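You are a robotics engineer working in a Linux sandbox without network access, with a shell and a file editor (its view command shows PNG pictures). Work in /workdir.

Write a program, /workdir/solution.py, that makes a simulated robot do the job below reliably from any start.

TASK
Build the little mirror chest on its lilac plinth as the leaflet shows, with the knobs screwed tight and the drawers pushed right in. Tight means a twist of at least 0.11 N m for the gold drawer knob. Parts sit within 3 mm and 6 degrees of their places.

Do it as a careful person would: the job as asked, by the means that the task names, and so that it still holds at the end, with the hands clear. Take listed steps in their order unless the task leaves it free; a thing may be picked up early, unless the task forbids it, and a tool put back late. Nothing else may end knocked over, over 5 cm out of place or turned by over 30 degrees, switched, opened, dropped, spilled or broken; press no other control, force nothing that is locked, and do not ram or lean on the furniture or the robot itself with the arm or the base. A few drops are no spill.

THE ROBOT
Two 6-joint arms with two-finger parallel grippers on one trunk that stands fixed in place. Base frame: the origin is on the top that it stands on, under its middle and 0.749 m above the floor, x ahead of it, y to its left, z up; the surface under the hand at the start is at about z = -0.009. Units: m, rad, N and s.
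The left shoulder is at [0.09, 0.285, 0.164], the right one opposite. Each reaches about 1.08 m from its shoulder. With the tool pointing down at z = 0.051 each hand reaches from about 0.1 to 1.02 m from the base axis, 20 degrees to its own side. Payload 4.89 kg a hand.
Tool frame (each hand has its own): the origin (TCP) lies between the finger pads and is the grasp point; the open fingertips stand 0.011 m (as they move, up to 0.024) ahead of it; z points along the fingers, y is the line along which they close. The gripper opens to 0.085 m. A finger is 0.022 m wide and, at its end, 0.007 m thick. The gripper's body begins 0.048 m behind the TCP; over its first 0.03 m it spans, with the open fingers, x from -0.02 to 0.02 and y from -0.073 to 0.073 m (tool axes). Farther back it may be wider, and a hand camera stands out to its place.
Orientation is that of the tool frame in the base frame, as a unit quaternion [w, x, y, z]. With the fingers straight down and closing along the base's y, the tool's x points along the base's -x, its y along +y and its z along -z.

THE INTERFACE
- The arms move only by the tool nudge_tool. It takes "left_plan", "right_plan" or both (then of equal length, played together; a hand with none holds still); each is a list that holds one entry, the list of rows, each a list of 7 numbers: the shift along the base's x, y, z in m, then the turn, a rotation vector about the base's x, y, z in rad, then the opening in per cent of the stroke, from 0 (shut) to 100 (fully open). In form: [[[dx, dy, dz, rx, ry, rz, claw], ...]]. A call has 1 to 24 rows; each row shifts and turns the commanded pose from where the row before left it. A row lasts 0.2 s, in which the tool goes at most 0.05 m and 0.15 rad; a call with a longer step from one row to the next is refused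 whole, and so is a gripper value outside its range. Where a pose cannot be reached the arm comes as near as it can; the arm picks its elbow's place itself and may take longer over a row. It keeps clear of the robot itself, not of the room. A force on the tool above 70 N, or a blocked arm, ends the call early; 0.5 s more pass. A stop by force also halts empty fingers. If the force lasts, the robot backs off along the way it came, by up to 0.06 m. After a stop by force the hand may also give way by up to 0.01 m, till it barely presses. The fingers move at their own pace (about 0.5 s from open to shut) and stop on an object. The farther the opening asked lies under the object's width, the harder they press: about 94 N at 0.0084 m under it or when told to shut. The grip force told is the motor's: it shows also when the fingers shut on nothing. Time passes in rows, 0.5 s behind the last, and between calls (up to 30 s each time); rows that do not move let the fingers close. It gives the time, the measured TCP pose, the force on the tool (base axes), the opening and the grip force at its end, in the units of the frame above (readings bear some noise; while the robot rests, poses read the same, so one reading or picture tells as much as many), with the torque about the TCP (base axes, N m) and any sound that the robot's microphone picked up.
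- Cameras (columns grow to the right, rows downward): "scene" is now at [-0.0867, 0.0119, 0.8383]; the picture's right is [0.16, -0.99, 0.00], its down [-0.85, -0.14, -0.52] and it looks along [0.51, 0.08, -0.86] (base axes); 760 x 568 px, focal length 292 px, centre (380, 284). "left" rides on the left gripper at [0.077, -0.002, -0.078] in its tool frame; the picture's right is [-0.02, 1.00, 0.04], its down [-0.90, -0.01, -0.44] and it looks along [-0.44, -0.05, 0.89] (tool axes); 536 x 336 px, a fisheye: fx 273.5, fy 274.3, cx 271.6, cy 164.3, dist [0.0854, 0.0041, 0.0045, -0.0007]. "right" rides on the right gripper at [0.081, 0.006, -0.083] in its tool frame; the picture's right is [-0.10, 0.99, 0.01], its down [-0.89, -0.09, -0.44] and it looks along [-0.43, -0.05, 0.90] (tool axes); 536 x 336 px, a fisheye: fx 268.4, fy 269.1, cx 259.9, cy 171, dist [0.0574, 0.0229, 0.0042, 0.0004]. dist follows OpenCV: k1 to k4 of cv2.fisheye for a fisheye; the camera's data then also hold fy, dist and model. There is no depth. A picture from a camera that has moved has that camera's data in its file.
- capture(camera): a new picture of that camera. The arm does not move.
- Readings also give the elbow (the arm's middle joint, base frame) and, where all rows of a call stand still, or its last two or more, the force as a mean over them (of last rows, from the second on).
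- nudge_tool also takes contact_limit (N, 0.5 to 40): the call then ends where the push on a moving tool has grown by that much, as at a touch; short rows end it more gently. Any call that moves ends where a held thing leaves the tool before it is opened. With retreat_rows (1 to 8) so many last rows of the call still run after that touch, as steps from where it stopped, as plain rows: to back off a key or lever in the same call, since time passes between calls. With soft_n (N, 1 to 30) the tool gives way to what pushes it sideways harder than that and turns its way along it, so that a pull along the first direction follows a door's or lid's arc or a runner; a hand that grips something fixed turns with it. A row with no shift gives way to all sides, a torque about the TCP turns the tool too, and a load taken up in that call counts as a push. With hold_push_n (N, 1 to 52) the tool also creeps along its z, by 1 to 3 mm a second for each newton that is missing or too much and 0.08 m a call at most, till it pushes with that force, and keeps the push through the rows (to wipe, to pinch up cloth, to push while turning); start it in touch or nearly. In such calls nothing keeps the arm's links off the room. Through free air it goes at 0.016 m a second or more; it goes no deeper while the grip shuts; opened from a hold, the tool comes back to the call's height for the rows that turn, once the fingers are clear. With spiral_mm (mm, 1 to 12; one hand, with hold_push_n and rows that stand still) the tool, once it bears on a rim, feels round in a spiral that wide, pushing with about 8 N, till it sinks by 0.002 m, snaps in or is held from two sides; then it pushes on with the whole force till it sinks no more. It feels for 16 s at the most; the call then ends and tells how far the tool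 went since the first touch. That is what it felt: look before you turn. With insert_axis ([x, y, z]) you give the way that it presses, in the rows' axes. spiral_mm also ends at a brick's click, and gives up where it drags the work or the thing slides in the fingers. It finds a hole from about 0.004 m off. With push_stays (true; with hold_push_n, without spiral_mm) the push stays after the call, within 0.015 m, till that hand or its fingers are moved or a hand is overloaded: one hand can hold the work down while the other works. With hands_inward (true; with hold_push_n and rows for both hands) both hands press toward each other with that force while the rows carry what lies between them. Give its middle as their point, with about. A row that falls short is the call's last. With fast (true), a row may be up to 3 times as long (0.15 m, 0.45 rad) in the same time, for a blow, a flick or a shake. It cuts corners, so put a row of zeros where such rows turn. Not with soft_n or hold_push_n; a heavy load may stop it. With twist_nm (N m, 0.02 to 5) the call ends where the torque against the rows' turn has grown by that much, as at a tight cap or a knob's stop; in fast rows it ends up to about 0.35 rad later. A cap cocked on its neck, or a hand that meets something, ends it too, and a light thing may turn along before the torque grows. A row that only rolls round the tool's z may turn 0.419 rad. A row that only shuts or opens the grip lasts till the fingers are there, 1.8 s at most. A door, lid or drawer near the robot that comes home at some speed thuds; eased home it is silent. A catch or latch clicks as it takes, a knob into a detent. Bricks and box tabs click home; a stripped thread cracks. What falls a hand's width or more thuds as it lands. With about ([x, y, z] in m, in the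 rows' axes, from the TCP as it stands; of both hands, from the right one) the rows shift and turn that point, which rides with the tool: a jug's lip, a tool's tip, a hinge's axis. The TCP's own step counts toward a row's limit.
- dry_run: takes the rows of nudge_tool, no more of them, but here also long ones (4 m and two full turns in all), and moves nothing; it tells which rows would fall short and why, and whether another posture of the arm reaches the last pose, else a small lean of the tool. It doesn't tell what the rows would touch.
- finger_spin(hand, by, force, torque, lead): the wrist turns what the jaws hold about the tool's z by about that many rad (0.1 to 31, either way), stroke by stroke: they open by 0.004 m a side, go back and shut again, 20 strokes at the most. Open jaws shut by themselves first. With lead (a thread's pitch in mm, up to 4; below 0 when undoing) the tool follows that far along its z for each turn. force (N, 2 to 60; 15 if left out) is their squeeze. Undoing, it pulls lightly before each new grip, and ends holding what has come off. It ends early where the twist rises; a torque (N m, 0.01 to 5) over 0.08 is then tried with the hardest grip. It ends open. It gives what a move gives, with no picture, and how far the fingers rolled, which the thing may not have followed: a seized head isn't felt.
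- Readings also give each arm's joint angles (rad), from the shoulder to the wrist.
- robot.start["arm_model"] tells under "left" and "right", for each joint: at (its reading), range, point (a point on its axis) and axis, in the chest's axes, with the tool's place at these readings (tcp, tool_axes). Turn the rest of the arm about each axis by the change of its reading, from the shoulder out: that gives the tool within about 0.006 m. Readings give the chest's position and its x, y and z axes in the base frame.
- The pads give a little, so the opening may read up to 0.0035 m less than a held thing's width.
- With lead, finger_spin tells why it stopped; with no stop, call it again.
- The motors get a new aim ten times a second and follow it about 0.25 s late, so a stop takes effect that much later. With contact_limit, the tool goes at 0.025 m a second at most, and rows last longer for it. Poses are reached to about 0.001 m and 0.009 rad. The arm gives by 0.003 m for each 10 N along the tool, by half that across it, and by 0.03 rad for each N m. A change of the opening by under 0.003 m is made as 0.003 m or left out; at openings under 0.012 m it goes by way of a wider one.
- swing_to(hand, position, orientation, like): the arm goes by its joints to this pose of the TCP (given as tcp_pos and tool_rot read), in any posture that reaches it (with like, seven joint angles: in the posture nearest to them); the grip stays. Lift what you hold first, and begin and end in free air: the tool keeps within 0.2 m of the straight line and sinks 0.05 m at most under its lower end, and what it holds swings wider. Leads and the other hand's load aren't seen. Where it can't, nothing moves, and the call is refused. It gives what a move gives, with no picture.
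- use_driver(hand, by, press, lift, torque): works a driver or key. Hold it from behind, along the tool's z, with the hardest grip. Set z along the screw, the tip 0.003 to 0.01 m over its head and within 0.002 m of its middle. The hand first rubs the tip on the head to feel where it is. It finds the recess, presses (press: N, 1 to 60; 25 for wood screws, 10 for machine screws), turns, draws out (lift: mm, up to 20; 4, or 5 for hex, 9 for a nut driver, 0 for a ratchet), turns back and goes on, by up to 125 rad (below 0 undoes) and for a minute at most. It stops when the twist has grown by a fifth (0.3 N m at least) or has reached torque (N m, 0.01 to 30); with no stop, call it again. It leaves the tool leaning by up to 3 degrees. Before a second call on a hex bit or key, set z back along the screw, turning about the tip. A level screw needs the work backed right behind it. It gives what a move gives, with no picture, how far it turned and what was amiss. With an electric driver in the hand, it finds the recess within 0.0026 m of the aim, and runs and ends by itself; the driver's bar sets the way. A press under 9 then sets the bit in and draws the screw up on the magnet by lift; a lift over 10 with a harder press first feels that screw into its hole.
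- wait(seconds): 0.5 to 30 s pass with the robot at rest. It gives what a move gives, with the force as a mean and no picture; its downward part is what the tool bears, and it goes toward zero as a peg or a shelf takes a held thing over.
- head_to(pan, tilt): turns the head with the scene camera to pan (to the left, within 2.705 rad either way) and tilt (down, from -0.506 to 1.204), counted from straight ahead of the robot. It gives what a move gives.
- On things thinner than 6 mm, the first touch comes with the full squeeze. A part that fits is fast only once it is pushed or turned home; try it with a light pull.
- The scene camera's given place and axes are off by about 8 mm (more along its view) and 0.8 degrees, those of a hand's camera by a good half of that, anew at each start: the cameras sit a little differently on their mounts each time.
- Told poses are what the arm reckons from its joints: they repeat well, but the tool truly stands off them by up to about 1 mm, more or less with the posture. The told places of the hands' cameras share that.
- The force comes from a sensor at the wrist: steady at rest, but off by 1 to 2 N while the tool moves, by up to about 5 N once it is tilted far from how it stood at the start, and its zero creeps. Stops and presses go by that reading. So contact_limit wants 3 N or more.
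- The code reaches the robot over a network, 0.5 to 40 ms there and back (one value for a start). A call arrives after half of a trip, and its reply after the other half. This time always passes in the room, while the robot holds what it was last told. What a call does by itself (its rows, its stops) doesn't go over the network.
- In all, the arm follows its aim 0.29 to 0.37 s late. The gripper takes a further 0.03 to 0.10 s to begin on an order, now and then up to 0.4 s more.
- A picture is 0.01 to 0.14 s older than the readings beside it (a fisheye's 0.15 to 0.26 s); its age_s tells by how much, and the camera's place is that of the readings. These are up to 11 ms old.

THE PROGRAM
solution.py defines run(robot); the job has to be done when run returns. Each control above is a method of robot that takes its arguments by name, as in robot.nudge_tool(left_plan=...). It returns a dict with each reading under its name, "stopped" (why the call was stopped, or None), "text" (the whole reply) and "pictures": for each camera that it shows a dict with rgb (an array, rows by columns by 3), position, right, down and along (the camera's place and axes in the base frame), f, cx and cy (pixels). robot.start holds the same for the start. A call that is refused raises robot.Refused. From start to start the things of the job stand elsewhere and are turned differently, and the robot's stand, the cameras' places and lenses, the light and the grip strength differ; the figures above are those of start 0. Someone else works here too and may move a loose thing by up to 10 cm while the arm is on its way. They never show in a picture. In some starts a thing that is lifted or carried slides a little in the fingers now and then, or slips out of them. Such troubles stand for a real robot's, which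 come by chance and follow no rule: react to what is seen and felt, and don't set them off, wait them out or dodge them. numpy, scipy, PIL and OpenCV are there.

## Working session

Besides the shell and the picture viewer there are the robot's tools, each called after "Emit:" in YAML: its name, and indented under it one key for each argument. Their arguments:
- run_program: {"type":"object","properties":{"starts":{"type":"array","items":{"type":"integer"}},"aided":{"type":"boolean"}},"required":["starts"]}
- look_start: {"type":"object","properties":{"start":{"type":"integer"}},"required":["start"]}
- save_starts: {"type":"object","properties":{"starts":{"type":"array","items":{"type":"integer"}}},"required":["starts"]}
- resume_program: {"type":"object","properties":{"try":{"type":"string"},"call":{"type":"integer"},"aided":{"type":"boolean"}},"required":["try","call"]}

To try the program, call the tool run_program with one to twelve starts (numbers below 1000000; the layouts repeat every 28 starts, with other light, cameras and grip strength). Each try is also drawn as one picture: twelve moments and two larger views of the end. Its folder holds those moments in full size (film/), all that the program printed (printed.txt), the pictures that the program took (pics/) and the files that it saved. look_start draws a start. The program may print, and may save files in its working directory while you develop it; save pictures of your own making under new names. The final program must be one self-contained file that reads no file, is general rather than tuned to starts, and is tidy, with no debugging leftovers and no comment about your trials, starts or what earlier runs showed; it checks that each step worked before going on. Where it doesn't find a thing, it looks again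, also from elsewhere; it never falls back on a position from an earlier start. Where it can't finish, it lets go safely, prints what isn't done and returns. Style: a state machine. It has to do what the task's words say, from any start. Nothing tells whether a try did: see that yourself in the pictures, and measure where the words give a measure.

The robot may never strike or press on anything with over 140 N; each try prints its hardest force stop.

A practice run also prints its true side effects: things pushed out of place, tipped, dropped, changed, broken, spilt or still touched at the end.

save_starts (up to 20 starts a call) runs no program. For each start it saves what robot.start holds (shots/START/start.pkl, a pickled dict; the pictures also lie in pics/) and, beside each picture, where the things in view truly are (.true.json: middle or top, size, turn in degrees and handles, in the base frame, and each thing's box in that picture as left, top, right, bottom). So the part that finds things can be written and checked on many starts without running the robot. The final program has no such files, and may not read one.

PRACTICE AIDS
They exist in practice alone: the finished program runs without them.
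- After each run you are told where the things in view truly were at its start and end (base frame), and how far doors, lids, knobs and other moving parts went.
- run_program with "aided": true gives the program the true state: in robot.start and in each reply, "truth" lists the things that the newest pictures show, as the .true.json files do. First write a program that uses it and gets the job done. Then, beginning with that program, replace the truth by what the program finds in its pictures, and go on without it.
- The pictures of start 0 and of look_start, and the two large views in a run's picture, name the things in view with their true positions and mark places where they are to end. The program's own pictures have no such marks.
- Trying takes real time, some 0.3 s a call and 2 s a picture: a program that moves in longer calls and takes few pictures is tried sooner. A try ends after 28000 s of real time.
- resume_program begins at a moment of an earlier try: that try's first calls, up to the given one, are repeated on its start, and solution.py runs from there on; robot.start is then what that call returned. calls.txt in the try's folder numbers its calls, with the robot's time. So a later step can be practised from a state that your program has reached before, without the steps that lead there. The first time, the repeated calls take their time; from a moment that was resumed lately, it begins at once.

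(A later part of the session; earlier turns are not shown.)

```bash
cd /workdir; cat src/f_views.py src/g_search.py
```

```text
# ------------------------------------------------------------------ pictures and edge fitting

Edges = namedtuple("Edges", "points pixels normals gains swells contrast")


class Camera:
    """The corrections to what the robot tells about one of its cameras."""

    DOUBT = np.array([5 * MM, 5 * MM, 8 * MM] + [0.7 * DEG] * 3 + [0.007, 0.005, 2, 2])

    def __init__(self):
        self.correct(np.zeros(10))

    def correct(self, values):
        self.mount, (self.zoom, self.bulge), self.slip = moved(values[:6]), values[6:8], values[8:]


class View:
    """One picture, with the hands (things), arms (spheres) and held part that stood in its way."""

    SAMPLES_PER_PIXEL, GAMMA = 2, 2.2

    def __init__(self, picture, camera, hands, spheres):
        self.picture, self.camera, self.hands, self.spheres, self.held = picture, camera, hands, spheres, {}
        self.image = (np.asarray(picture["rgb"], np.float32) / 255) ** self.GAMMA
        self.told = facing(picture["position"], picture["down"], picture["along"])

    @property
    def pose(self):
        return self.told @ self.camera.mount

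    @property
    def eye(self):
        return self.pose[:3, 3]

    def project(self, points):
        data, camera, where = self.picture, self.camera, self.pose
        own = (points - where[:3, 3]) @ where[:3, :3]
        angle = np.minimum(np.arctan2(norm(own[..., :2]), own[..., 2]), 1.5)
        if data.get("dist") is None:
            radius = np.tan(angle)
        else:
            radius = angle * np.polyval([*data["dist"][::-1], 1], angle ** 2)
        radius = (radius + camera.bulge * angle ** 3) * (1 + camera.zoom)
        focal = [data["f"], data.get("fy", data["f"])]
        return unit(own[..., :2]) * radius[..., None] * focal + [data["cx"], data["cy"]] + camera.slip - 0.5

    def shows(self, points, things=()):
        """Whether each point lies in the picture with nothing in front of it."""
        pixels, eye = self.project(points), self.eye
        shown = ((pixels > 3) & (pixels < np.array(self.image.shape[1::-1]) - 4)).all(1)
        rays, centres = points[shown] - eye, self.spheres - eye
        depths = unit(rays) @ centres.T
        crossed = (dot(centres, centres) - depths ** 2 < np.tile(Linkage.RADII, 2) ** 2)
        shown[shown] = ~(crossed & (depths > 0) & (depths < norm(rays)[:, None])).any(1)
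        for thing in [*things, *self.hands]:
            if shown.any():
                shown[shown] = ~self.held.get(thing, thing).hides(eye, points[shown])
        return shown

    @staticmethod
    def sample(image, pixels, smooth=cv2.INTER_LINEAR):
        if not len(pixels):
            return np.zeros(pixels.shape[:-1] + image.shape[2:])
        flat = pixels.reshape(len(pixels), -1, 2).astype(np.float32)
        values = cv2.remap(image, flat, None, smooth, borderMode=cv2.BORDER_REPLICATE)
        return values.reshape(pixels.shape[:-1] + image.shape[2:])

    def colours(self, points):
        return self.sample(self.image, self.project(points))

    def edges(self, thing, others, reach):
        """The visible edge points of a thing, and the contrast on a line of pixels across each.

        gains tell by how many pixels along that line a point moves for a shift in space, swells
        by how many it does if the thing looks thicker all round.
        """
        points, outside, ways, out = thing.shape.outline(thing.to_own(self.eye))
        shown = self.shows(thing.to_world(outside), [thing, *(other for other in others if other is not thing)])
        points, ways = thing.to_world(points[shown]), ways[shown] @ thing.pose[:3, :3].T
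        pixels = self.project(points)
        slopes = (self.project(points[:, None] + 1e-5 * np.eye(3)) - pixels[:, None]) / 1e-5
        along = unit(np.einsum("nij,ni->nj", slopes, ways))
        normals = along[:, ::-1] * [-1, 1]
        k = self.SAMPLES_PER_PIXEL
        offsets = np.arange(-reach * k - 1, reach * k + 2) / k
        grid = (pixels[:, None, None] + offsets[:, None, None] * normals[:, None, None]
                + np.arange(-2, 3)[:, None] * along[:, None, None])
        profile = self.sample(self.image, grid, cv2.INTER_CUBIC).mean(2)
        level = ndimage.maximum_filter1d(profile.mean(2), 6 * k + 1)[:, 1:-1].clip(0.003)
        contrast = norm(profile[:, 2:] - profile[:, :-2]) / (0.025 * np.sqrt(level) + 0.08 * level)
        gains = np.einsum("nij,nj->ni", slopes, normals)
        swells = np.sign(dot(gains, out[shown] @ thing.pose[:3, :3].T)) * norm(gains)
        return Edges(points, pixels, normals, gains, swells, contrast)


def nearest_peaks(contrast):
    """For each line of contrast: the offset in pixels of the likeliest edge, and a weight for it."""
    before, middle, after = contrast[:, :-2], contrast[:, 1:-1], contrast[:, 2:]
    peak = (middle >= before) & (middle > after)
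    half = (middle.shape[1] - 1) / 2
    offsets = np.arange(-half, half + 1) + peak * (after - before) / np.maximum(4 * middle - 2 * (after + before), 1e-9)
    merit = peak * middle / (middle + 1) * np.exp(-1.4 * (offsets / (half + 1)) ** 2)
    best = (np.arange(len(merit)), merit.argmax(1))
    strength = (middle * peak)[best]
    return offsets[best] / View.SAMPLES_PER_PIXEL, strength ** 2 / (strength ** 2 + 1)


def gather_edges(things, views, others, reach):
    others = list(dict.fromkeys([*things, *others]))
    return Edges(*map(np.concatenate, zip(*(view.edges(thing, others, reach) for view in views for thing in things))))


def on_edge(edges):
    offsets, weights = nearest_peaks(edges.contrast)
    return weights * (np.abs(offsets) < np.maximum(0.8, 0.5 * MM * norm(edges.gains)))


def edge_support(things, views, others):
    """For each visible edge point, how surely the views show an edge there."""
    return on_edge(gather_edges(things, views, others, 2))


def best_step(gains, contrast):
    """Search the steps that stay within the unit box for the one that puts most points on edges."""
    rng = np.random.default_rng(0)
    some = rng.permutation(len(gains))[:300]
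    gains, merit = gains[some] * View.SAMPLES_PER_PIXEL, contrast[some] / (contrast[some] + 1.5)
    steps = rng.uniform(-1, 1, (5000, 6)) * rng.uniform(0.3, 1.3, (5000, 1)).clip(0, 1)
    pixel = 1 / np.maximum(np.sqrt((gains ** 2).mean(0)), 8)
    for blur, kept in ((3, 60), (2, 20), (1, 6), (0.5, 1)):
        columns = np.rint(steps @ gains.T + merit.shape[1] // 2).astype(int).clip(0, merit.shape[1] - 1)
        scores = ndimage.gaussian_filter1d(merit, blur)[np.arange(len(merit)), columns].mean(1)
        best = steps[np.argsort(0.01 * dot(steps, steps) - scores)[:kept]]
        steps = np.vstack([best, np.repeat(best, 900 // kept, 0) + rng.normal(size=(900, 6)) * blur * pixel * 0.7])
    return best[0]


def fit(things, views, others, slack, frame=None):
    """Move the things as one till their edges lie on those in the views; gives their edge support.

    slack is how far they may shift and turn along the axes of the frame (level, at the first
    one's middle, if left out).
    """
    frame = pose(things[0].middle) if frame is None else frame
    starts, state = [thing.pose for thing in things], np.zeros(7)

    def measure(reach):
        shifted = frame @ moved(state[:6] * slack)
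        for thing, start in zip(things, starts):
            thing.pose = shifted @ inverse(frame) @ start
        edges = gather_edges(things, views, others, reach)
        levers = np.cross(edges.points - shifted[:3, 3], edges.gains)
        gains = np.c_[edges.gains @ frame[:3, :3], levers @ frame[:3, :3]] * slack
        return np.c_[gains, edges.swells * MM], edges

    gains, _ = measure(1)
    if len(gains) < 12:
        return np.zeros(0)
    reach = min(45, round(np.abs(gains[:, :6]).sum(1).max()) + 2)
    if reach > 4:
        gains, edges = measure(reach)
        state[:6] = best_step(gains[:, :6], edges.contrast)
    for reach in (3, 2, 2):
        gains, edges = measure(reach)
        offsets, weights = nearest_peaks(edges.contrast)
        step = np.zeros(7)
        for width in reach * np.array([1, 0.5, 0.35, 0.3]):
            weighted = gains.T * weights / (1 + ((offsets - gains @ step) / width) ** 2) ** 2
            step = np.linalg.solve(weighted @ gains + 6 * np.eye(7), weighted @ offsets - 6 * state)
        state[:6] += step[:6]
    return on_edge(measure(2)[1])


def share(support):
    return float(support.sum() / max(len(support), 12))


def locate(things, views, others, slacks, frame=None, moves=(pose(),), enough=0.74):
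    """Fit the things after each of the moves, with ever more slack till enough of their edges are seen.

    They are left where they explain most edges. Tells the share of their edges that was seen there.
    """
    start, results = things[0].pose, []
    for k, freedom in enumerate(slacks):
        for move in moves:
            move_all(things, move @ start @ inverse(things[0].pose))
            support = fit(things, views, others, freedom, frame)
            results.append(((support - 0.45 - 0.03 * k).sum(), share(support), things[0].pose))
        _, seen, best = max(results, key=lambda result: result[0])
        if seen > enough:
            break
    move_all(things, best @ inverse(things[0].pose))
    return seen


def spins(point, count):
    """Evenly spread turns about the upright through a point."""
    return [turned(EZ * 2 * np.pi * k / count, point) for k in range(count)]


def slack(shift, turn, rise=0.5, lean=0.15):
    """The slack (mm, degrees) of something that stands on a level surface."""
    return np.array([shift, shift, rise, 0, 0, 0]) * MM + np.array([0, 0, 0, lean, lean, turn]) * DEG


def calibrate(plinth, views):
    """Adjust the cameras and the plinth's pose and scale till all views agree about the plinth.

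    Tells the error that is left in each view, in pixels.
    """
    cameras = list(dict.fromkeys(view.camera for view in views))
    start, scale = plinth.pose, plinth.scale
    doubt = np.r_[slack(30, 10, 15, 0.05), 0.05, np.tile(np.r_[Camera.DOUBT, slack(0.5, 0.1, 0.5, 0.1)], len(cameras))]

    def adopt(state):
        """Apply the state; gives the plinth as each camera's arm reckons it."""
        values = state * doubt
        plinth.pose, plinth.scale = start @ moved(values[:6]), scale * (1 + values[6])
        seen = {}
        for camera, own in zip(cameras, values[7:].reshape(-1, 16)):
            camera.correct(own[:10])
            seen[camera] = Thing(PLINTH, plinth.pose @ moved(own[10:]), plinth.scale)
        return seen

    def sighting(view, freedom):
        alone = Thing(PLINTH, plinth.pose, plinth.scale)
        fit([alone], [view], (), freedom, facing(alone.middle, view.pose[:3, 1], alone.middle - view.eye))
        edges = view.edges(alone, (), 2)
        offsets, weights = nearest_peaks(edges.contrast)
        targets = edges.pixels + offsets[:, None] * edges.normals
        return alone.to_own(edges.points), targets, edges.normals, weights / (1 + (offsets / 0.6) ** 2)

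    def misses(state):
        seen = adopt(state)
        return [dot(view.project(seen[view.camera].to_world(points)) - targets, normals)
                for view, (points, targets, normals, _) in zip(views, sightings)]

    state = np.zeros(len(doubt))
    for freedom, widths in ((slack(16, 4, 20, 1), (20, 5, 2, 1)), (slack(2, 0.5, 3, 0.5), (1, 0.7, 0.7))):
        sightings = [sighting(view, freedom) for view in views]
        weights = np.concatenate([weights for *_, weights in sightings])
        for width in widths:
            now = np.concatenate(misses(state))
            gains = np.array([np.concatenate(misses(state + 1e-4 * e)) - now for e in np.eye(len(state))]) / 1e-4
            weighted = gains * weights / (1 + (now / width) ** 2) ** 2
            state -= np.linalg.solve(weighted @ gains.T + np.eye(len(state)), weighted @ now + state)
        errors = [np.median(np.abs(miss)) if len(miss) else 0.0 for miss in misses(state)]
    return np.array(errors)


class Eyes:
    """The scene camera and the two hand cameras."""

    def __init__(self, link, arms):
        self.link, self.arms = link, arms
        self.cameras = {name: Camera() for name in (*SIDES, "scene")}
        self.mounts = {arm: inverse(arm.tool) @ self.view(arm.side).told for arm in arms}

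    def view(self, name):
        hands = [Thing(Shape(finger_solids(arm.width), None), arm.tool) if arm.side == name
                 else hand_at(arm.tool, arm.width) for arm in self.arms]
        spheres = np.vstack([arm.spheres for arm in self.arms])
        return View(self.link.readings["pictures"][name], self.cameras[name], hands, spheres)

    def look(self, name):
        self.link.call("wait", seconds=0.5)
        self.link.call("capture", camera=name)
        return self.view(name)

    def aiming(self, arm, point, distance, roll, tilt=0, lean=0, right=0, down=0):
        """The tool pose in which the hand's camera sees the point so far right of and below its
        axis. The tool is rolled, and tilted toward lean, from the arm's bearing (all in degrees)."""
        x, y = (point - arm.linkage.base)[:2]
        roll, lean = np.arctan2(y, x) + arm.linkage.mirror[1] * np.array([roll, lean]) * DEG
        tool = facing((0, 0, 0), heading(roll + np.pi / 2), -np.cos(tilt * DEG) * EZ - np.sin(tilt * DEG) * heading(lean))
        ray = unit([np.tan(right * DEG), np.tan(down * DEG), 1])
        return pose(point - apply(tool @ self.mounts[arm], distance * ray)) @ tool


# ------------------------------------------------------------------ finding things

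def blueness(colours):
    """How much bluer than red colours are. The kit, but for its knobs, is bluer than the desk."""
    return np.log((colours[..., 2] + 0.004) / (colours[..., 0] + 0.004))


def is_lilac(colours):
    red, green, blue = np.moveaxis(np.log(colours + 0.004), -1, 0)
    return (red + blue - 2 * green > 0.45) & (blue - green > 0.25)


def level_grid(low, high, height, cell):
    x, y = np.meshgrid(np.arange(low[0], high[0], cell), np.arange(low[1], high[1], cell), indexing="ij")
    return np.stack([x, y, np.full(x.shape, height)], -1)


def find_room(view, height):
    """The room's corner and the leaflet on its stand, from where the desk's wood ends."""
    cell = 4 * MM
    grid = level_grid((-0.1, -0.7), (1.0, 0.95), height, cell)
    tone = ndimage.gaussian_filter(blueness(view.colours(grid)), 1)
    wood = np.median(tone[norm(grid[..., :2] - [0.25, 0]) < 0.3])
    slope = np.stack([*np.gradient(tone), 0 * tone], -1)
    rim = (norm(slope) > 0.04) & (ndimage.minimum_filter(tone, 7) < wood + 0.4)
    rim[rim] = view.shows(grid[rim])
    beyond = np.roll(ndimage.minimum_filter1d(tone, 25, 0), -15, 0)
    slope[..., 0] *= (beyond > np.roll(tone, 2, 0) + 0.1) | (slope[..., 0] < slope[..., 1])
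    points, slope = grid[rim], slope[rim] / (norm(slope[rim])[:, None] + 0.05)

    def border(angle, near, far, share):
        """The strength and the distance of the outermost strong border across that direction."""
        way = heading(angle)
        votes, steps = np.histogram(points @ way, np.arange(near, far, cell), weights=(slope @ way).clip(0) ** 4)
        votes = ndimage.gaussian_filter1d(votes, 1)
        k = np.flatnonzero((votes >= share * votes.max()) & (votes == ndimage.maximum_filter1d(votes, 15)))[-1]
        return votes[k], steps[k] + cell / 2

    angles = np.arange(-16, 16, 0.4) * DEG
    walls = np.array([[border(angle + turn, 0.45, 1.0, 0.35) for turn in (0, np.pi / 2)] for angle in angles])
    k = walls[..., 0].sum(1).argmax()
    feet = np.array([border(angle, walls[k, 0, 1] - 0.32, walls[k, 0, 1] - 0.12, 1) for angle in angles])
    j = feet[:, 0].argmax()
    if min(*walls[k, :, 0], feet[j, 0]) < 8:
        raise Trouble("the desk's edges were not seen")
    corner = Thing(CORNER, turned(angles[k] * EZ) @ pose((*walls[k, :, 1], height)))
    return corner, find_leaflet(view, turned(angles[j] * EZ) @ pose((feet[j, 1], 0, height)))


def find_leaflet(view, foot):
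    """The leaflet that leans back from the y axis of the given frame."""
    face = foot @ turned(EY * LEAFLET_LEAN)
    grid = level_grid((0.01, -0.5), (0.11, 0.5), 0, 4 * MM)[..., ::-1]
    colours = view.colours(apply(face, grid))
    tone = np.where(is_lilac(colours), np.percentile(blueness(colours), 20), blueness(colours))
    steps = ndimage.gaussian_filter1d(np.percentile(tone, 70, 0), 1.5, order=1)
    ys = grid[0, :, 1] / MM
    scores = np.outer(steps.clip(0), -steps) * (np.abs(ys - ys[:, None] - 430) < 70)
    right, left = ys[list(np.unravel_index(scores.argmax(), scores.shape))]
    return Thing(Shape([box("wall", (-4, 200), (right - 8, left + 8), (-20, 0.8 * (left - right)))], None), face)


def outline_map(views, grid, order):
    """How the colour changes across a level grid, as complex numbers of up to unit length.

    With order 1 they point to the bluer side. With order 2 any change counts, and their angle is
    doubled, so that its sign does not matter.
    """
    coarse = grid[2::5, 2::5]
    field, total = np.zeros(grid.shape[:2], complex), 0.3
    for view in views:
        rays = coarse - view.eye
        weight = view.shows(coarse.reshape(-1, 3)).reshape(rays.shape[:2]) * unit(rays)[..., 2] ** 2 / norm(rays)
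        weight = cv2.resize(ndimage.minimum_filter(weight, 3), grid.shape[1::-1])
        total = total + weight
        for part in ndimage.find_objects((weight > 0).astype(int)):
            colours = view.colours(grid[part])
            layers = blueness(colours)[..., None] if order == 1 else np.log(colours + 0.004)
            along_x, along_y = np.gradient(layers, axis=(0, 1))
            slope = ((along_x + 1j * along_y) ** order).mean(2)
            field[part] += weight[part] * slope / (np.abs(slope) + 0.08 ** order)
    return field / total


def likely_spots(views, half, height, region, order=1, is_round=False):
    """How much the outline of a level face with these half sizes stands out, and where; best first."""
    cell = np.clip(half.min() / 8, 1.8 * MM, 3.5 * MM)
    reach = cell * (round(norm(half) / cell) + 3)
    grid = level_grid(region[0] - reach, region[1] + reach, height, cell)
    field = outline_map(views, grid, order).astype(np.complex64)
    patch = level_grid([-reach] * 2, [reach + cell / 2] * 2, 0, cell)
    yaws = np.arange(0, np.pi, np.pi if is_round else min(3 * cell / norm(half), 0.3) / order)
    scores = []
    for yaw in yaws:
        own = np.abs(apply(turned(-yaw * EZ), patch)[..., :2])
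        depth = (half[0] - norm(own) if is_round else (half - own).min(2)) / cell
        along_x, along_y = np.gradient(depth)
        rim = (along_x + 1j * along_y) ** order * np.exp(-0.5 * order * depth ** 2)
        rim /= np.abs(rim).sum()
        scores.append(cv2.filter2D(field.real, -1, rim.real) + cv2.filter2D(field.imag, -1, rim.imag))
    best, yaw = np.max(scores, 0), yaws[np.argmax(scores, 0)]
    peaks = np.argwhere((best == ndimage.maximum_filter(best, round(half.min() / cell) + 5)) & (best > 0.12))
    return [(best[i, j], pose(grid[i, j]) @ turned(yaw[i, j] * EZ)) for i, j in peaks[np.argsort(-best[tuple(peaks.T)])]]


def seen_share(thing, view, others):
    points = thing.to_world(thing.shape.edge_points[::7])
    return view.shows(points, [other for other in others if other is not thing]).mean()


def best_views(thing, views, others, count=3):
    merits = [seen_share(thing, view, others) / norm(view.eye - thing.middle) for view in views]
    return [views[k] for k in np.argsort(merits)[::-1][:count] if merits[k] >= 0.4 * max(merits)]


def colour_share(thing, views, others):
    """The share of the thing's visible surface that has a colour it may have."""
    points, names, agreed = thing.to_world(thing.shape.face_points), thing.shape.face_colours, [0]
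    for view in views:
        colours = view.colours(points)
        fitting = np.select([np.isin(names, ("lilac", "pink")), names == "gold", names == "white"],
                            [is_lilac(colours), (blueness(colours) < -0.5) | (colours[:, 0] > 0.6), ~is_lilac(colours) & (blueness(colours) > -0.8)],
                            ~is_lilac(colours) | (names == "mirror"))
        agreed += list(fitting[view.shows(points, dict.fromkeys([thing, *others]))])
    return np.mean(agreed)


def likeness(thing, views, others):
    """How well the thing's edges and colours agree with the views, from 0 to 1."""
    return share(edge_support([thing], views, others)) * colour_share(thing, views, others)


def overlaps(thing, others, depth, beneath=False):
    """Whether the thing, or if asked the room beneath it, reaches that deep into one of the others."""
    points = thing.to_world(np.vstack([thing.shape.face_points[::5], thing.shape.middles[0]]))
    if beneath:
        points = np.vstack([points * [1, 1, share] for share in (1, 0.6, 0.2)])
    return any(other.gap(points, 0.1).min() < -depth or other.shape is thing.shape and norm(other.middle - thing.middle) < 6 * MM
               for other in others if other is not thing)


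def guesses(models, views, desk, region, order=1):
    """Copies of a group of things, set where the outline of the first one's main block shows, with a score for each.

    The models lie square to the axes, as they would on a desk at height zero.
    """
    first = models[0].shape.solids[0]
    corners = models[0].to_world(np.array([first.low, first.high]))
    lid, half = np.r_[corners.mean(0)[:2], corners[:, 2].max()], np.ptp(corners, axis=0)[:2] / 2
    is_round = first.round and np.isclose(*half)
    for score, spot in likely_spots(views, half, desk.height + lid[2], region, 2 if is_round else order, is_round)[:60]:
        things = [model.placed(spot @ pose(-lid) @ model.pose) for model in models]
        if not overlaps(things[0], desk.things + desk.fixtures, 3 * MM):
            yield score, things


def pin_down(things, views, others, freedom=slack(8, 8, 1)):
    """Fit a group of things every way round that has a like outline; tells how well they then agree with the views."""
    first, near = things[0], best_views(things[0], views, others)
    sides = np.sort(first.shape.halves[0][np.abs(first.pose[2, :3]) < 0.7])
    moves = spins(first.to_world(first.shape.middles[0]), 4 if sides[-1] < 1.4 * sides[0] else 2)
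    return locate(things, near, others, [freedom], moves=moves) * colour_share(first, near, [*things, *others])


def sightings(models, views, desk, region, tries, freedom=slack(8, 8, 1)):
    """Some guesses where a group of things stands, fitted and scored; best first."""
    found = [(pin_down(things, views, desk.things, freedom), things[0])
             for _, things in itertools.islice(guesses(models, views, desk, region), tries)]
    return sorted(found, key=lambda pair: -pair[0])


def fallen_sightings(model, views, desk, region):
    """The same for a part that may lie on any of its faces, and on top of other things."""
    ranked = sorted(((score * colour_share(part, views, desk.things), part)
                     for rest in model.rests for rise in (0, 8, 16, 28, 42, 58, 72)
                     for score, (part,) in itertools.islice(
                         guesses([model.placed(pose(EZ * rise * MM) @ rest)], views, desk, region, 2), 5)
                     if rise == 0 or overlaps(part, desk.things, -8 * MM)), key=lambda pair: -pair[0])
    found = []
    for _, part in ranked[:14]:
        pin_down([part], views, desk.things, slack(6, 8, 6, 14))
        locate([part], views, desk.things, [slack(2, 2, 2, 2), slack(5, 12, 5, 22)], enough=0.85)
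        found.append((likeness(part, views, desk.things), part))
    return sorted(found, key=lambda pair: -pair[0])
```

```bash
cd /workdir; cat src/h_plans.py
```

```text
# ------------------------------------------------------------------ planning

Plan = namedtuple("Plan", "cost arm part grip pick hold goal place", defaults=[None] * 3)
Strokes = namedtuple("Strokes", "swing first last pressing")
HOVER, PICK_GAP, RELEASE_GAP = 0.1, 16 * MM, 8 * MM
KNOB_OUT, KNOB_STANDOFF = 4 * MM, 24 * MM


def cheapest(plans):
    return min((plan for plan in plans if plan.cost < np.inf), key=lambda plan: plan.cost, default=None)


def backed(tools, distances):
    """Each tool pose drawn back along its fingers by each of the distances."""
    return np.reshape(tools, (-1, 1, 4, 4)) @ pose(-np.multiply.outer(distances, EZ))


def awkwardness(desk, arm, ways, width):
    """How tight and how strained each way (a few tool poses) is; infinite if it is blocked."""
    costs = np.full(len(ways), np.inf)
    usable = ways[:, 0, 2, 2] < -0.3
    if usable.any():
        usable[usable] = desk.clearance(arm, ways[usable, 0], width) > MM
    if usable.any():
        tools = ways[usable].reshape(-1, 4, 4)
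        gaps = desk.clearance(arm, tools, width).reshape(usable.sum(), -1)
        margins = arm.linkage.solve(tools)[1].reshape(gaps.shape).min(1)
        cost = (8 * MM / gaps.clip(MM, 15 * MM)).mean(1) + 0.3 / margins.clip(0.05, 0.8)
        costs[usable] = np.where(gaps.min(1) > MM, cost, np.inf)
    return costs


def picks(desk, part, pairs=None):
    """The ways to take a part from where it is, with these pairs of an arm and a grip or with any."""
    for arm, grip in pairs or itertools.product(desk.arms, part.kind.grips):
        tools = part.pose @ part.twins @ part.tool_for(grip)
        costs = awkwardness(desk, arm, backed(tools, (0, 0.012, 0.03, 0.06, HOVER)), grip.width * part.scale + PICK_GAP)
        tool = tools[costs.argmin()]
        refuges = costs.min() < np.inf and min(len(desk.refuges(arm, way)) for way in backed(tool, (0, HOVER))[0])
        if refuges:
            yield Plan(costs.min() + grip.cost + norm(part.middle - arm.linkage.base) + 3 / refuges, arm, part, grip, tool)


def put_down(desk, plan, goal):
    """The plan, completed by letting the part go at the goal."""
    part = plan.part
    tools = part.twins @ part.tool_for(plan.grip)
    coming = goal @ pose(np.multiply.outer((0.012, 0.04, 0.08), EZ)) @ tools[:, None]
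    ways = np.concatenate([backed(goal @ tools, (0, 0.03, 0.07)), coming], 1)
    costs = awkwardness(desk.without(part), plan.arm, ways, plan.grip.width * part.scale + RELEASE_GAP)
    return plan._replace(cost=plan.cost + costs.min(), hold=inverse(tools[costs.argmin()]), goal=goal)


def put_in(desk, chest, plan, place):
    """The plan, completed by fitting the part into its place."""
    goal, kind = chest.goal(place), place.kind
    plan = put_down(desk, plan, goal @ pose(EZ * kind.short))._replace(goal=goal, place=place)
    if plan.cost < np.inf and kind.name == "drawer":
        others = desk.without(plan.part, *chest.things).things
        if any(overlaps(plan.part.placed(goal @ pose(EZ * out)), others, -8 * MM, beneath=True) for out in (0.03, 0.1)):
            return plan._replace(cost=np.inf)
    if plan.cost < np.inf and kind.name == "knob":
        swing = strokes(desk.without(plan.part), chest, plan.arm, goal, plan.hold).swing
        return plan._replace(cost=plan.cost + 4 * (80 * DEG / swing - 1) if swing > 25 * DEG else np.inf)
    return plan


def swung(goal, hold, angles, out):
    """The tool's poses as it turns a knob clockwise by the angles, that far out from its goal."""
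    return goal @ pose(EZ * out) @ turned(-np.multiply.outer(angles, EZ)) @ inverse(hold)


def strokes(desk, chest, arm, goal, hold):
    """The widest swing with which the arm can turn a knob while the other hand presses on the top."""
    angles = np.arange(-70, 71, 10) * DEG
    near, far = swung(goal, hold, angles, KNOB_OUT), swung(goal, hold, angles, KNOB_STANDOFF)
    free = np.abs(near[:, 2, 1]) < np.sin(45 * DEG)
    for tools, room in ((near, 2 * MM), (far, 7 * MM)):
        free[free] = desk.clearance(arm, tools[free], 29 * MM) > room
    best = Strokes(0.0, 0.0, 0.0, None)
    for pressing in pressings(desk, desk.other(arm), chest.named("top")[0].part) if free.any() else ():
        clear = free.copy()
        for tools in (near, far):
            clear[clear] = desk.among([]).clearance(arm, tools[clear], 29 * MM, beside=hand_at(pressing, 0)) > 5 * MM
        for run in ndimage.find_objects(ndimage.label(clear)[0]):
            if np.ptp(angles[run]) > best.swing + DEG:
                best = Strokes(np.ptp(angles[run]), *angles[run][[0, -1]], pressing)
        if (clear == free).all():
            break
    return best


def pressings(desk, arm, top):
    """The poses in which the arm's shut fingers can bear on the chest's top."""
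    spots = [(x, y, z) for x in (0, -35, 35) for y, z in ((-11, 8), (19, 26))]
    tools = np.array([top.at(*spot) @ facing(EZ * fingertip(0), closing, -EZ)
                      for spot in spots for closing in (EX, -EX, EY, -EY)])
    return tools[awkwardness(desk, arm, backed(tools, (0.012, 0.06)), 0) < 3]


def drawer_pushes(desk, chest, place):
    """The ways to push a drawer home with the fingertips on its face."""
    drawer = chest.model(place)
    for arm, grip in itertools.product(desk.arms, DRAWER_PUSHES):
        tool = drawer.tool_for(grip)
        way = drawer.pose @ pose(np.multiply.outer((0.004, 0.02, 0.05), EZ)) @ tool
        cost = awkwardness(desk.without(place.part), arm, way[None], grip.width)[0]
        yield Plan(cost + grip.cost + sum(apart(arm.aim, way[0])), arm, drawer, grip, way[0], inverse(tool), drawer.pose, place)


def patch(half_length, front, back):
    """Points just above the desk that cover a rectangle (mm) around the plinth."""
    xs, ys = np.linspace(-half_length, half_length, half_length // 11), np.linspace(front, back, (back - front) // 22)
    return tips(xs, ys) + EZ * 8 * MM


class Site:
    """Where the chest is to be built: the hands need room and reach at its front."""

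    FOOT, AROUND, APRON = patch(105, -47, 47), patch(150, -90, 90), patch(115, -190, -90)
    LEAST_COST, HANDY = 5.5, 4.0

    def __init__(self, desk, chest):
        self.desk, self.chest = desk, chest
        start = chest.plinth.pose
        spots = np.vstack([level_grid((0.2, -0.04), (0.39, 0.2), start[2, 3], 0.03).reshape(-1, 3), start[:3, 3]])
        turns = turned(np.multiply.outer(np.arange(-175, 180, 14) * DEG, EZ)) @ pose(axes=start[:3, :3])
        sites = np.array([start, *(pose(spot) @ turn for spot in spots for turn in turns)])
        queue = sorted((effort + self.LEAST_COST, k, False) for k, effort in enumerate(self.efforts(sites)))
        while queue and queue[0][0] < np.inf:
            cost, k, worked_out = heapq.heappop(queue)
            self.pose = sites[k]
            if not worked_out:
                heapq.heappush(queue, (cost - self.LEAST_COST + self.work_cost(), k, True))
            elif (self.reached or self.drag()) and all(self.set_aside(part, picks(desk, part)) for part in self.in_the_way()):
                note("site", rel(start, self.pose), cost, [part.kind.name for part in self.in_the_way()])  #!
                return
        note("site: none")  #!
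        self.pose = start

    @property
    def movable(self):
        """The parts that lie on the desk itself."""
        racks = [thing for thing in self.desk.things if thing.shape in RACKS]
        return [part for part in self.desk.without(*self.chest.things, *racks).things if not overlaps(part, racks, 0)]

    def swept(self, site):
        return apply(between(self.chest.plinth.pose, site, 10), self.FOOT * self.chest.scale).reshape(-1, 3)

    def efforts(self, sites):
        """What it takes to bring the plinth to each site and to clear the room there."""
        start, movable = self.chest.plinth.pose, self.movable
        distances, angles = apart(start, sites)
        efforts = 1.5 * (np.arange(len(sites)) > 0) + distances / 0.1 + angles / (90 * DEG)
        swept, around, apron = np.array([self.swept(site) for site in sites]), apply(sites, self.AROUND), apply(sites, self.APRON)
        for thing in self.desk.without(*self.chest.things).things + self.desk.fixtures:
            passing, beside, ahead = (thing.gap(points, 0.015).min(1) for points in (swept, around, apron))
            if thing in movable:
                efforts += 1.2 * ((passing < 0.015) | (np.minimum(beside, ahead) < 0.005))
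            else:
                efforts[1:][((passing < passing[0] - 0.004) | (beside < 0.005))[1:]] = np.inf
        return efforts

    def preview(self, keep=()):
        """The desk and the chest at the site with its walls and top on; of the movable parts, those to keep."""
        chest = Chest(self.chest.plinth.placed(self.pose))
        for place in chest.places[:6]:
            place.part = chest.model(place)
        return self.desk.among(self.desk.without(*self.chest.things, *self.movable).things + chest.things + list(keep)), chest

    @staticmethod
    def puts(desk, chest, place):
        for arm, grip in itertools.product(desk.arms, place.kind.grips):
            yield put_in(desk, chest, Plan(0.0, arm, chest.model(place), grip, None), place)

    def work_cost(self):
        """How awkward the outer knobs and drawers are to fit at the site."""
        desk, chest = self.preview()
        cost = 0.0
        for place in chest.named("knob")[::2] + chest.named("drawer")[::2]:
            if cost < np.inf:
                cost += min(plan.cost for plan in self.puts(desk, chest, place))
        return cost

    def drag(self):
        """A plan to slide the plinth to the site by its long wall, or None."""
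        start, site, wall = self.chest.plinth.pose, self.pose, self.chest.model(self.chest.places[0])
        desk = self.desk.without(*self.movable, *self.chest.things)
        plans = []
        for arm, grip in itertools.product(desk.arms, wall.kind.grips[:6]):
            tool = wall.pose @ wall.tool_for(grip)
            way = np.array([start, *between(start, site, 18)]) @ inverse(start) @ tool
            cost = awkwardness(desk, arm, np.vstack([way, *backed(way[[0, -1]], [HOVER])])[None], grip.width + PICK_GAP)[0]
            plans.append(Plan(cost + grip.cost, arm, self.chest.places[0].part, grip, tool, inverse(tool) @ start, site))
        return cheapest(plans)

    @property
    def reached(self):
        distance, angle = apart(self.chest.plinth.pose, self.pose)
        return distance < 0.01 and angle < 5 * DEG

    def in_the_path(self):
        """The parts that the plinth would run into."""
        return [part for part in self.movable if not self.reached and part.gap(self.swept(self.pose), 0.02).min() < 0.015]

    def in_the_way(self):
        """The parts in the plinth's path, and those that could not be taken from beside the chest."""
        desk, around = self.preview()[0], apply(self.pose, self.AROUND)
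        return self.in_the_path() + [part for part in self.movable if part.gap(around, 0.06).min() < 0.05
                                     and not any(plan.cost < self.HANDY for plan in picks(desk, part))]

    def in_front(self):
        """The parts in front of the chest, nearest first."""
        mouth = apply(self.pose, patch(105, -130, -60))
        gaps = {part: part.gap(mouth, 0.1).min() for part in self.movable}
        return [part for part in sorted(gaps, key=gaps.get) if gaps[part] < 0.1]

    def free_spots(self, part):
        """Poses in which the part could stand on the desk, clear of the work and the other things; best first."""
        cell, low = 0.01, np.array([-0.1, -0.55])
        grid = level_grid(low, (0.8, 0.7), self.desk.height + 6 * MM, cell)
        claimed = np.vstack([self.swept(self.pose), apply(self.pose, np.vstack([self.AROUND, self.APRON]))])
        room = np.min([spatial.KDTree(claimed).query(grid)[0],
                       *(thing.gap(grid, 0.06) for thing in self.desk.without(part).things + self.desk.fixtures)], 0)
        spots = pose(level_grid((0.08, -0.4), (0.62, 0.5), self.desk.height, 0.035).reshape(-1, 1, 3))
        spots = (spots @ np.array(spins((0, 0, 0), 1 if part.kind.name == "knob" else 10))).reshape(-1, 4, 4)
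        cells = np.round((apply(spots, part.shape.cover)[..., :2] - low) / cell).astype(int)
        gaps = room[cells[..., 0], cells[..., 1]].min(1)
        order = np.argsort(norm(spots[:, :3, 3] - part.middle) - 8 * gaps)
        return spots[order[gaps[order] > 0.02]]

    def set_aside(self, part, takes):
        """A plan that puts the part on a free spot from which it can go on to its place, or None."""
        desk, chest = self.preview()
        place = next(place for place, real in zip(chest.places, self.chest.places) if real.kind is part.kind and not real.part)
        onward = sorted(self.puts(desk.without(place.part), chest, place), key=lambda plan: plan.cost + plan.grip.cost)
        onward = [(plan.arm, plan.grip) for plan in onward[:4] if plan.cost < np.inf]
        later = self.desk if part.shape is TOP else self.preview(self.movable)[0]
        takes = sorted(takes, key=lambda plan: plan.cost)[:8]
        for spot in self.free_spots(part)[:200] if takes and onward else ():
            if any(plan.cost - plan.grip.cost < self.HANDY for plan in picks(later.without(part), part.placed(spot), onward)):
                plan = cheapest(put_down(self.desk, take, spot) for take in takes)
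                if plan:
                    return plan
        return None
```

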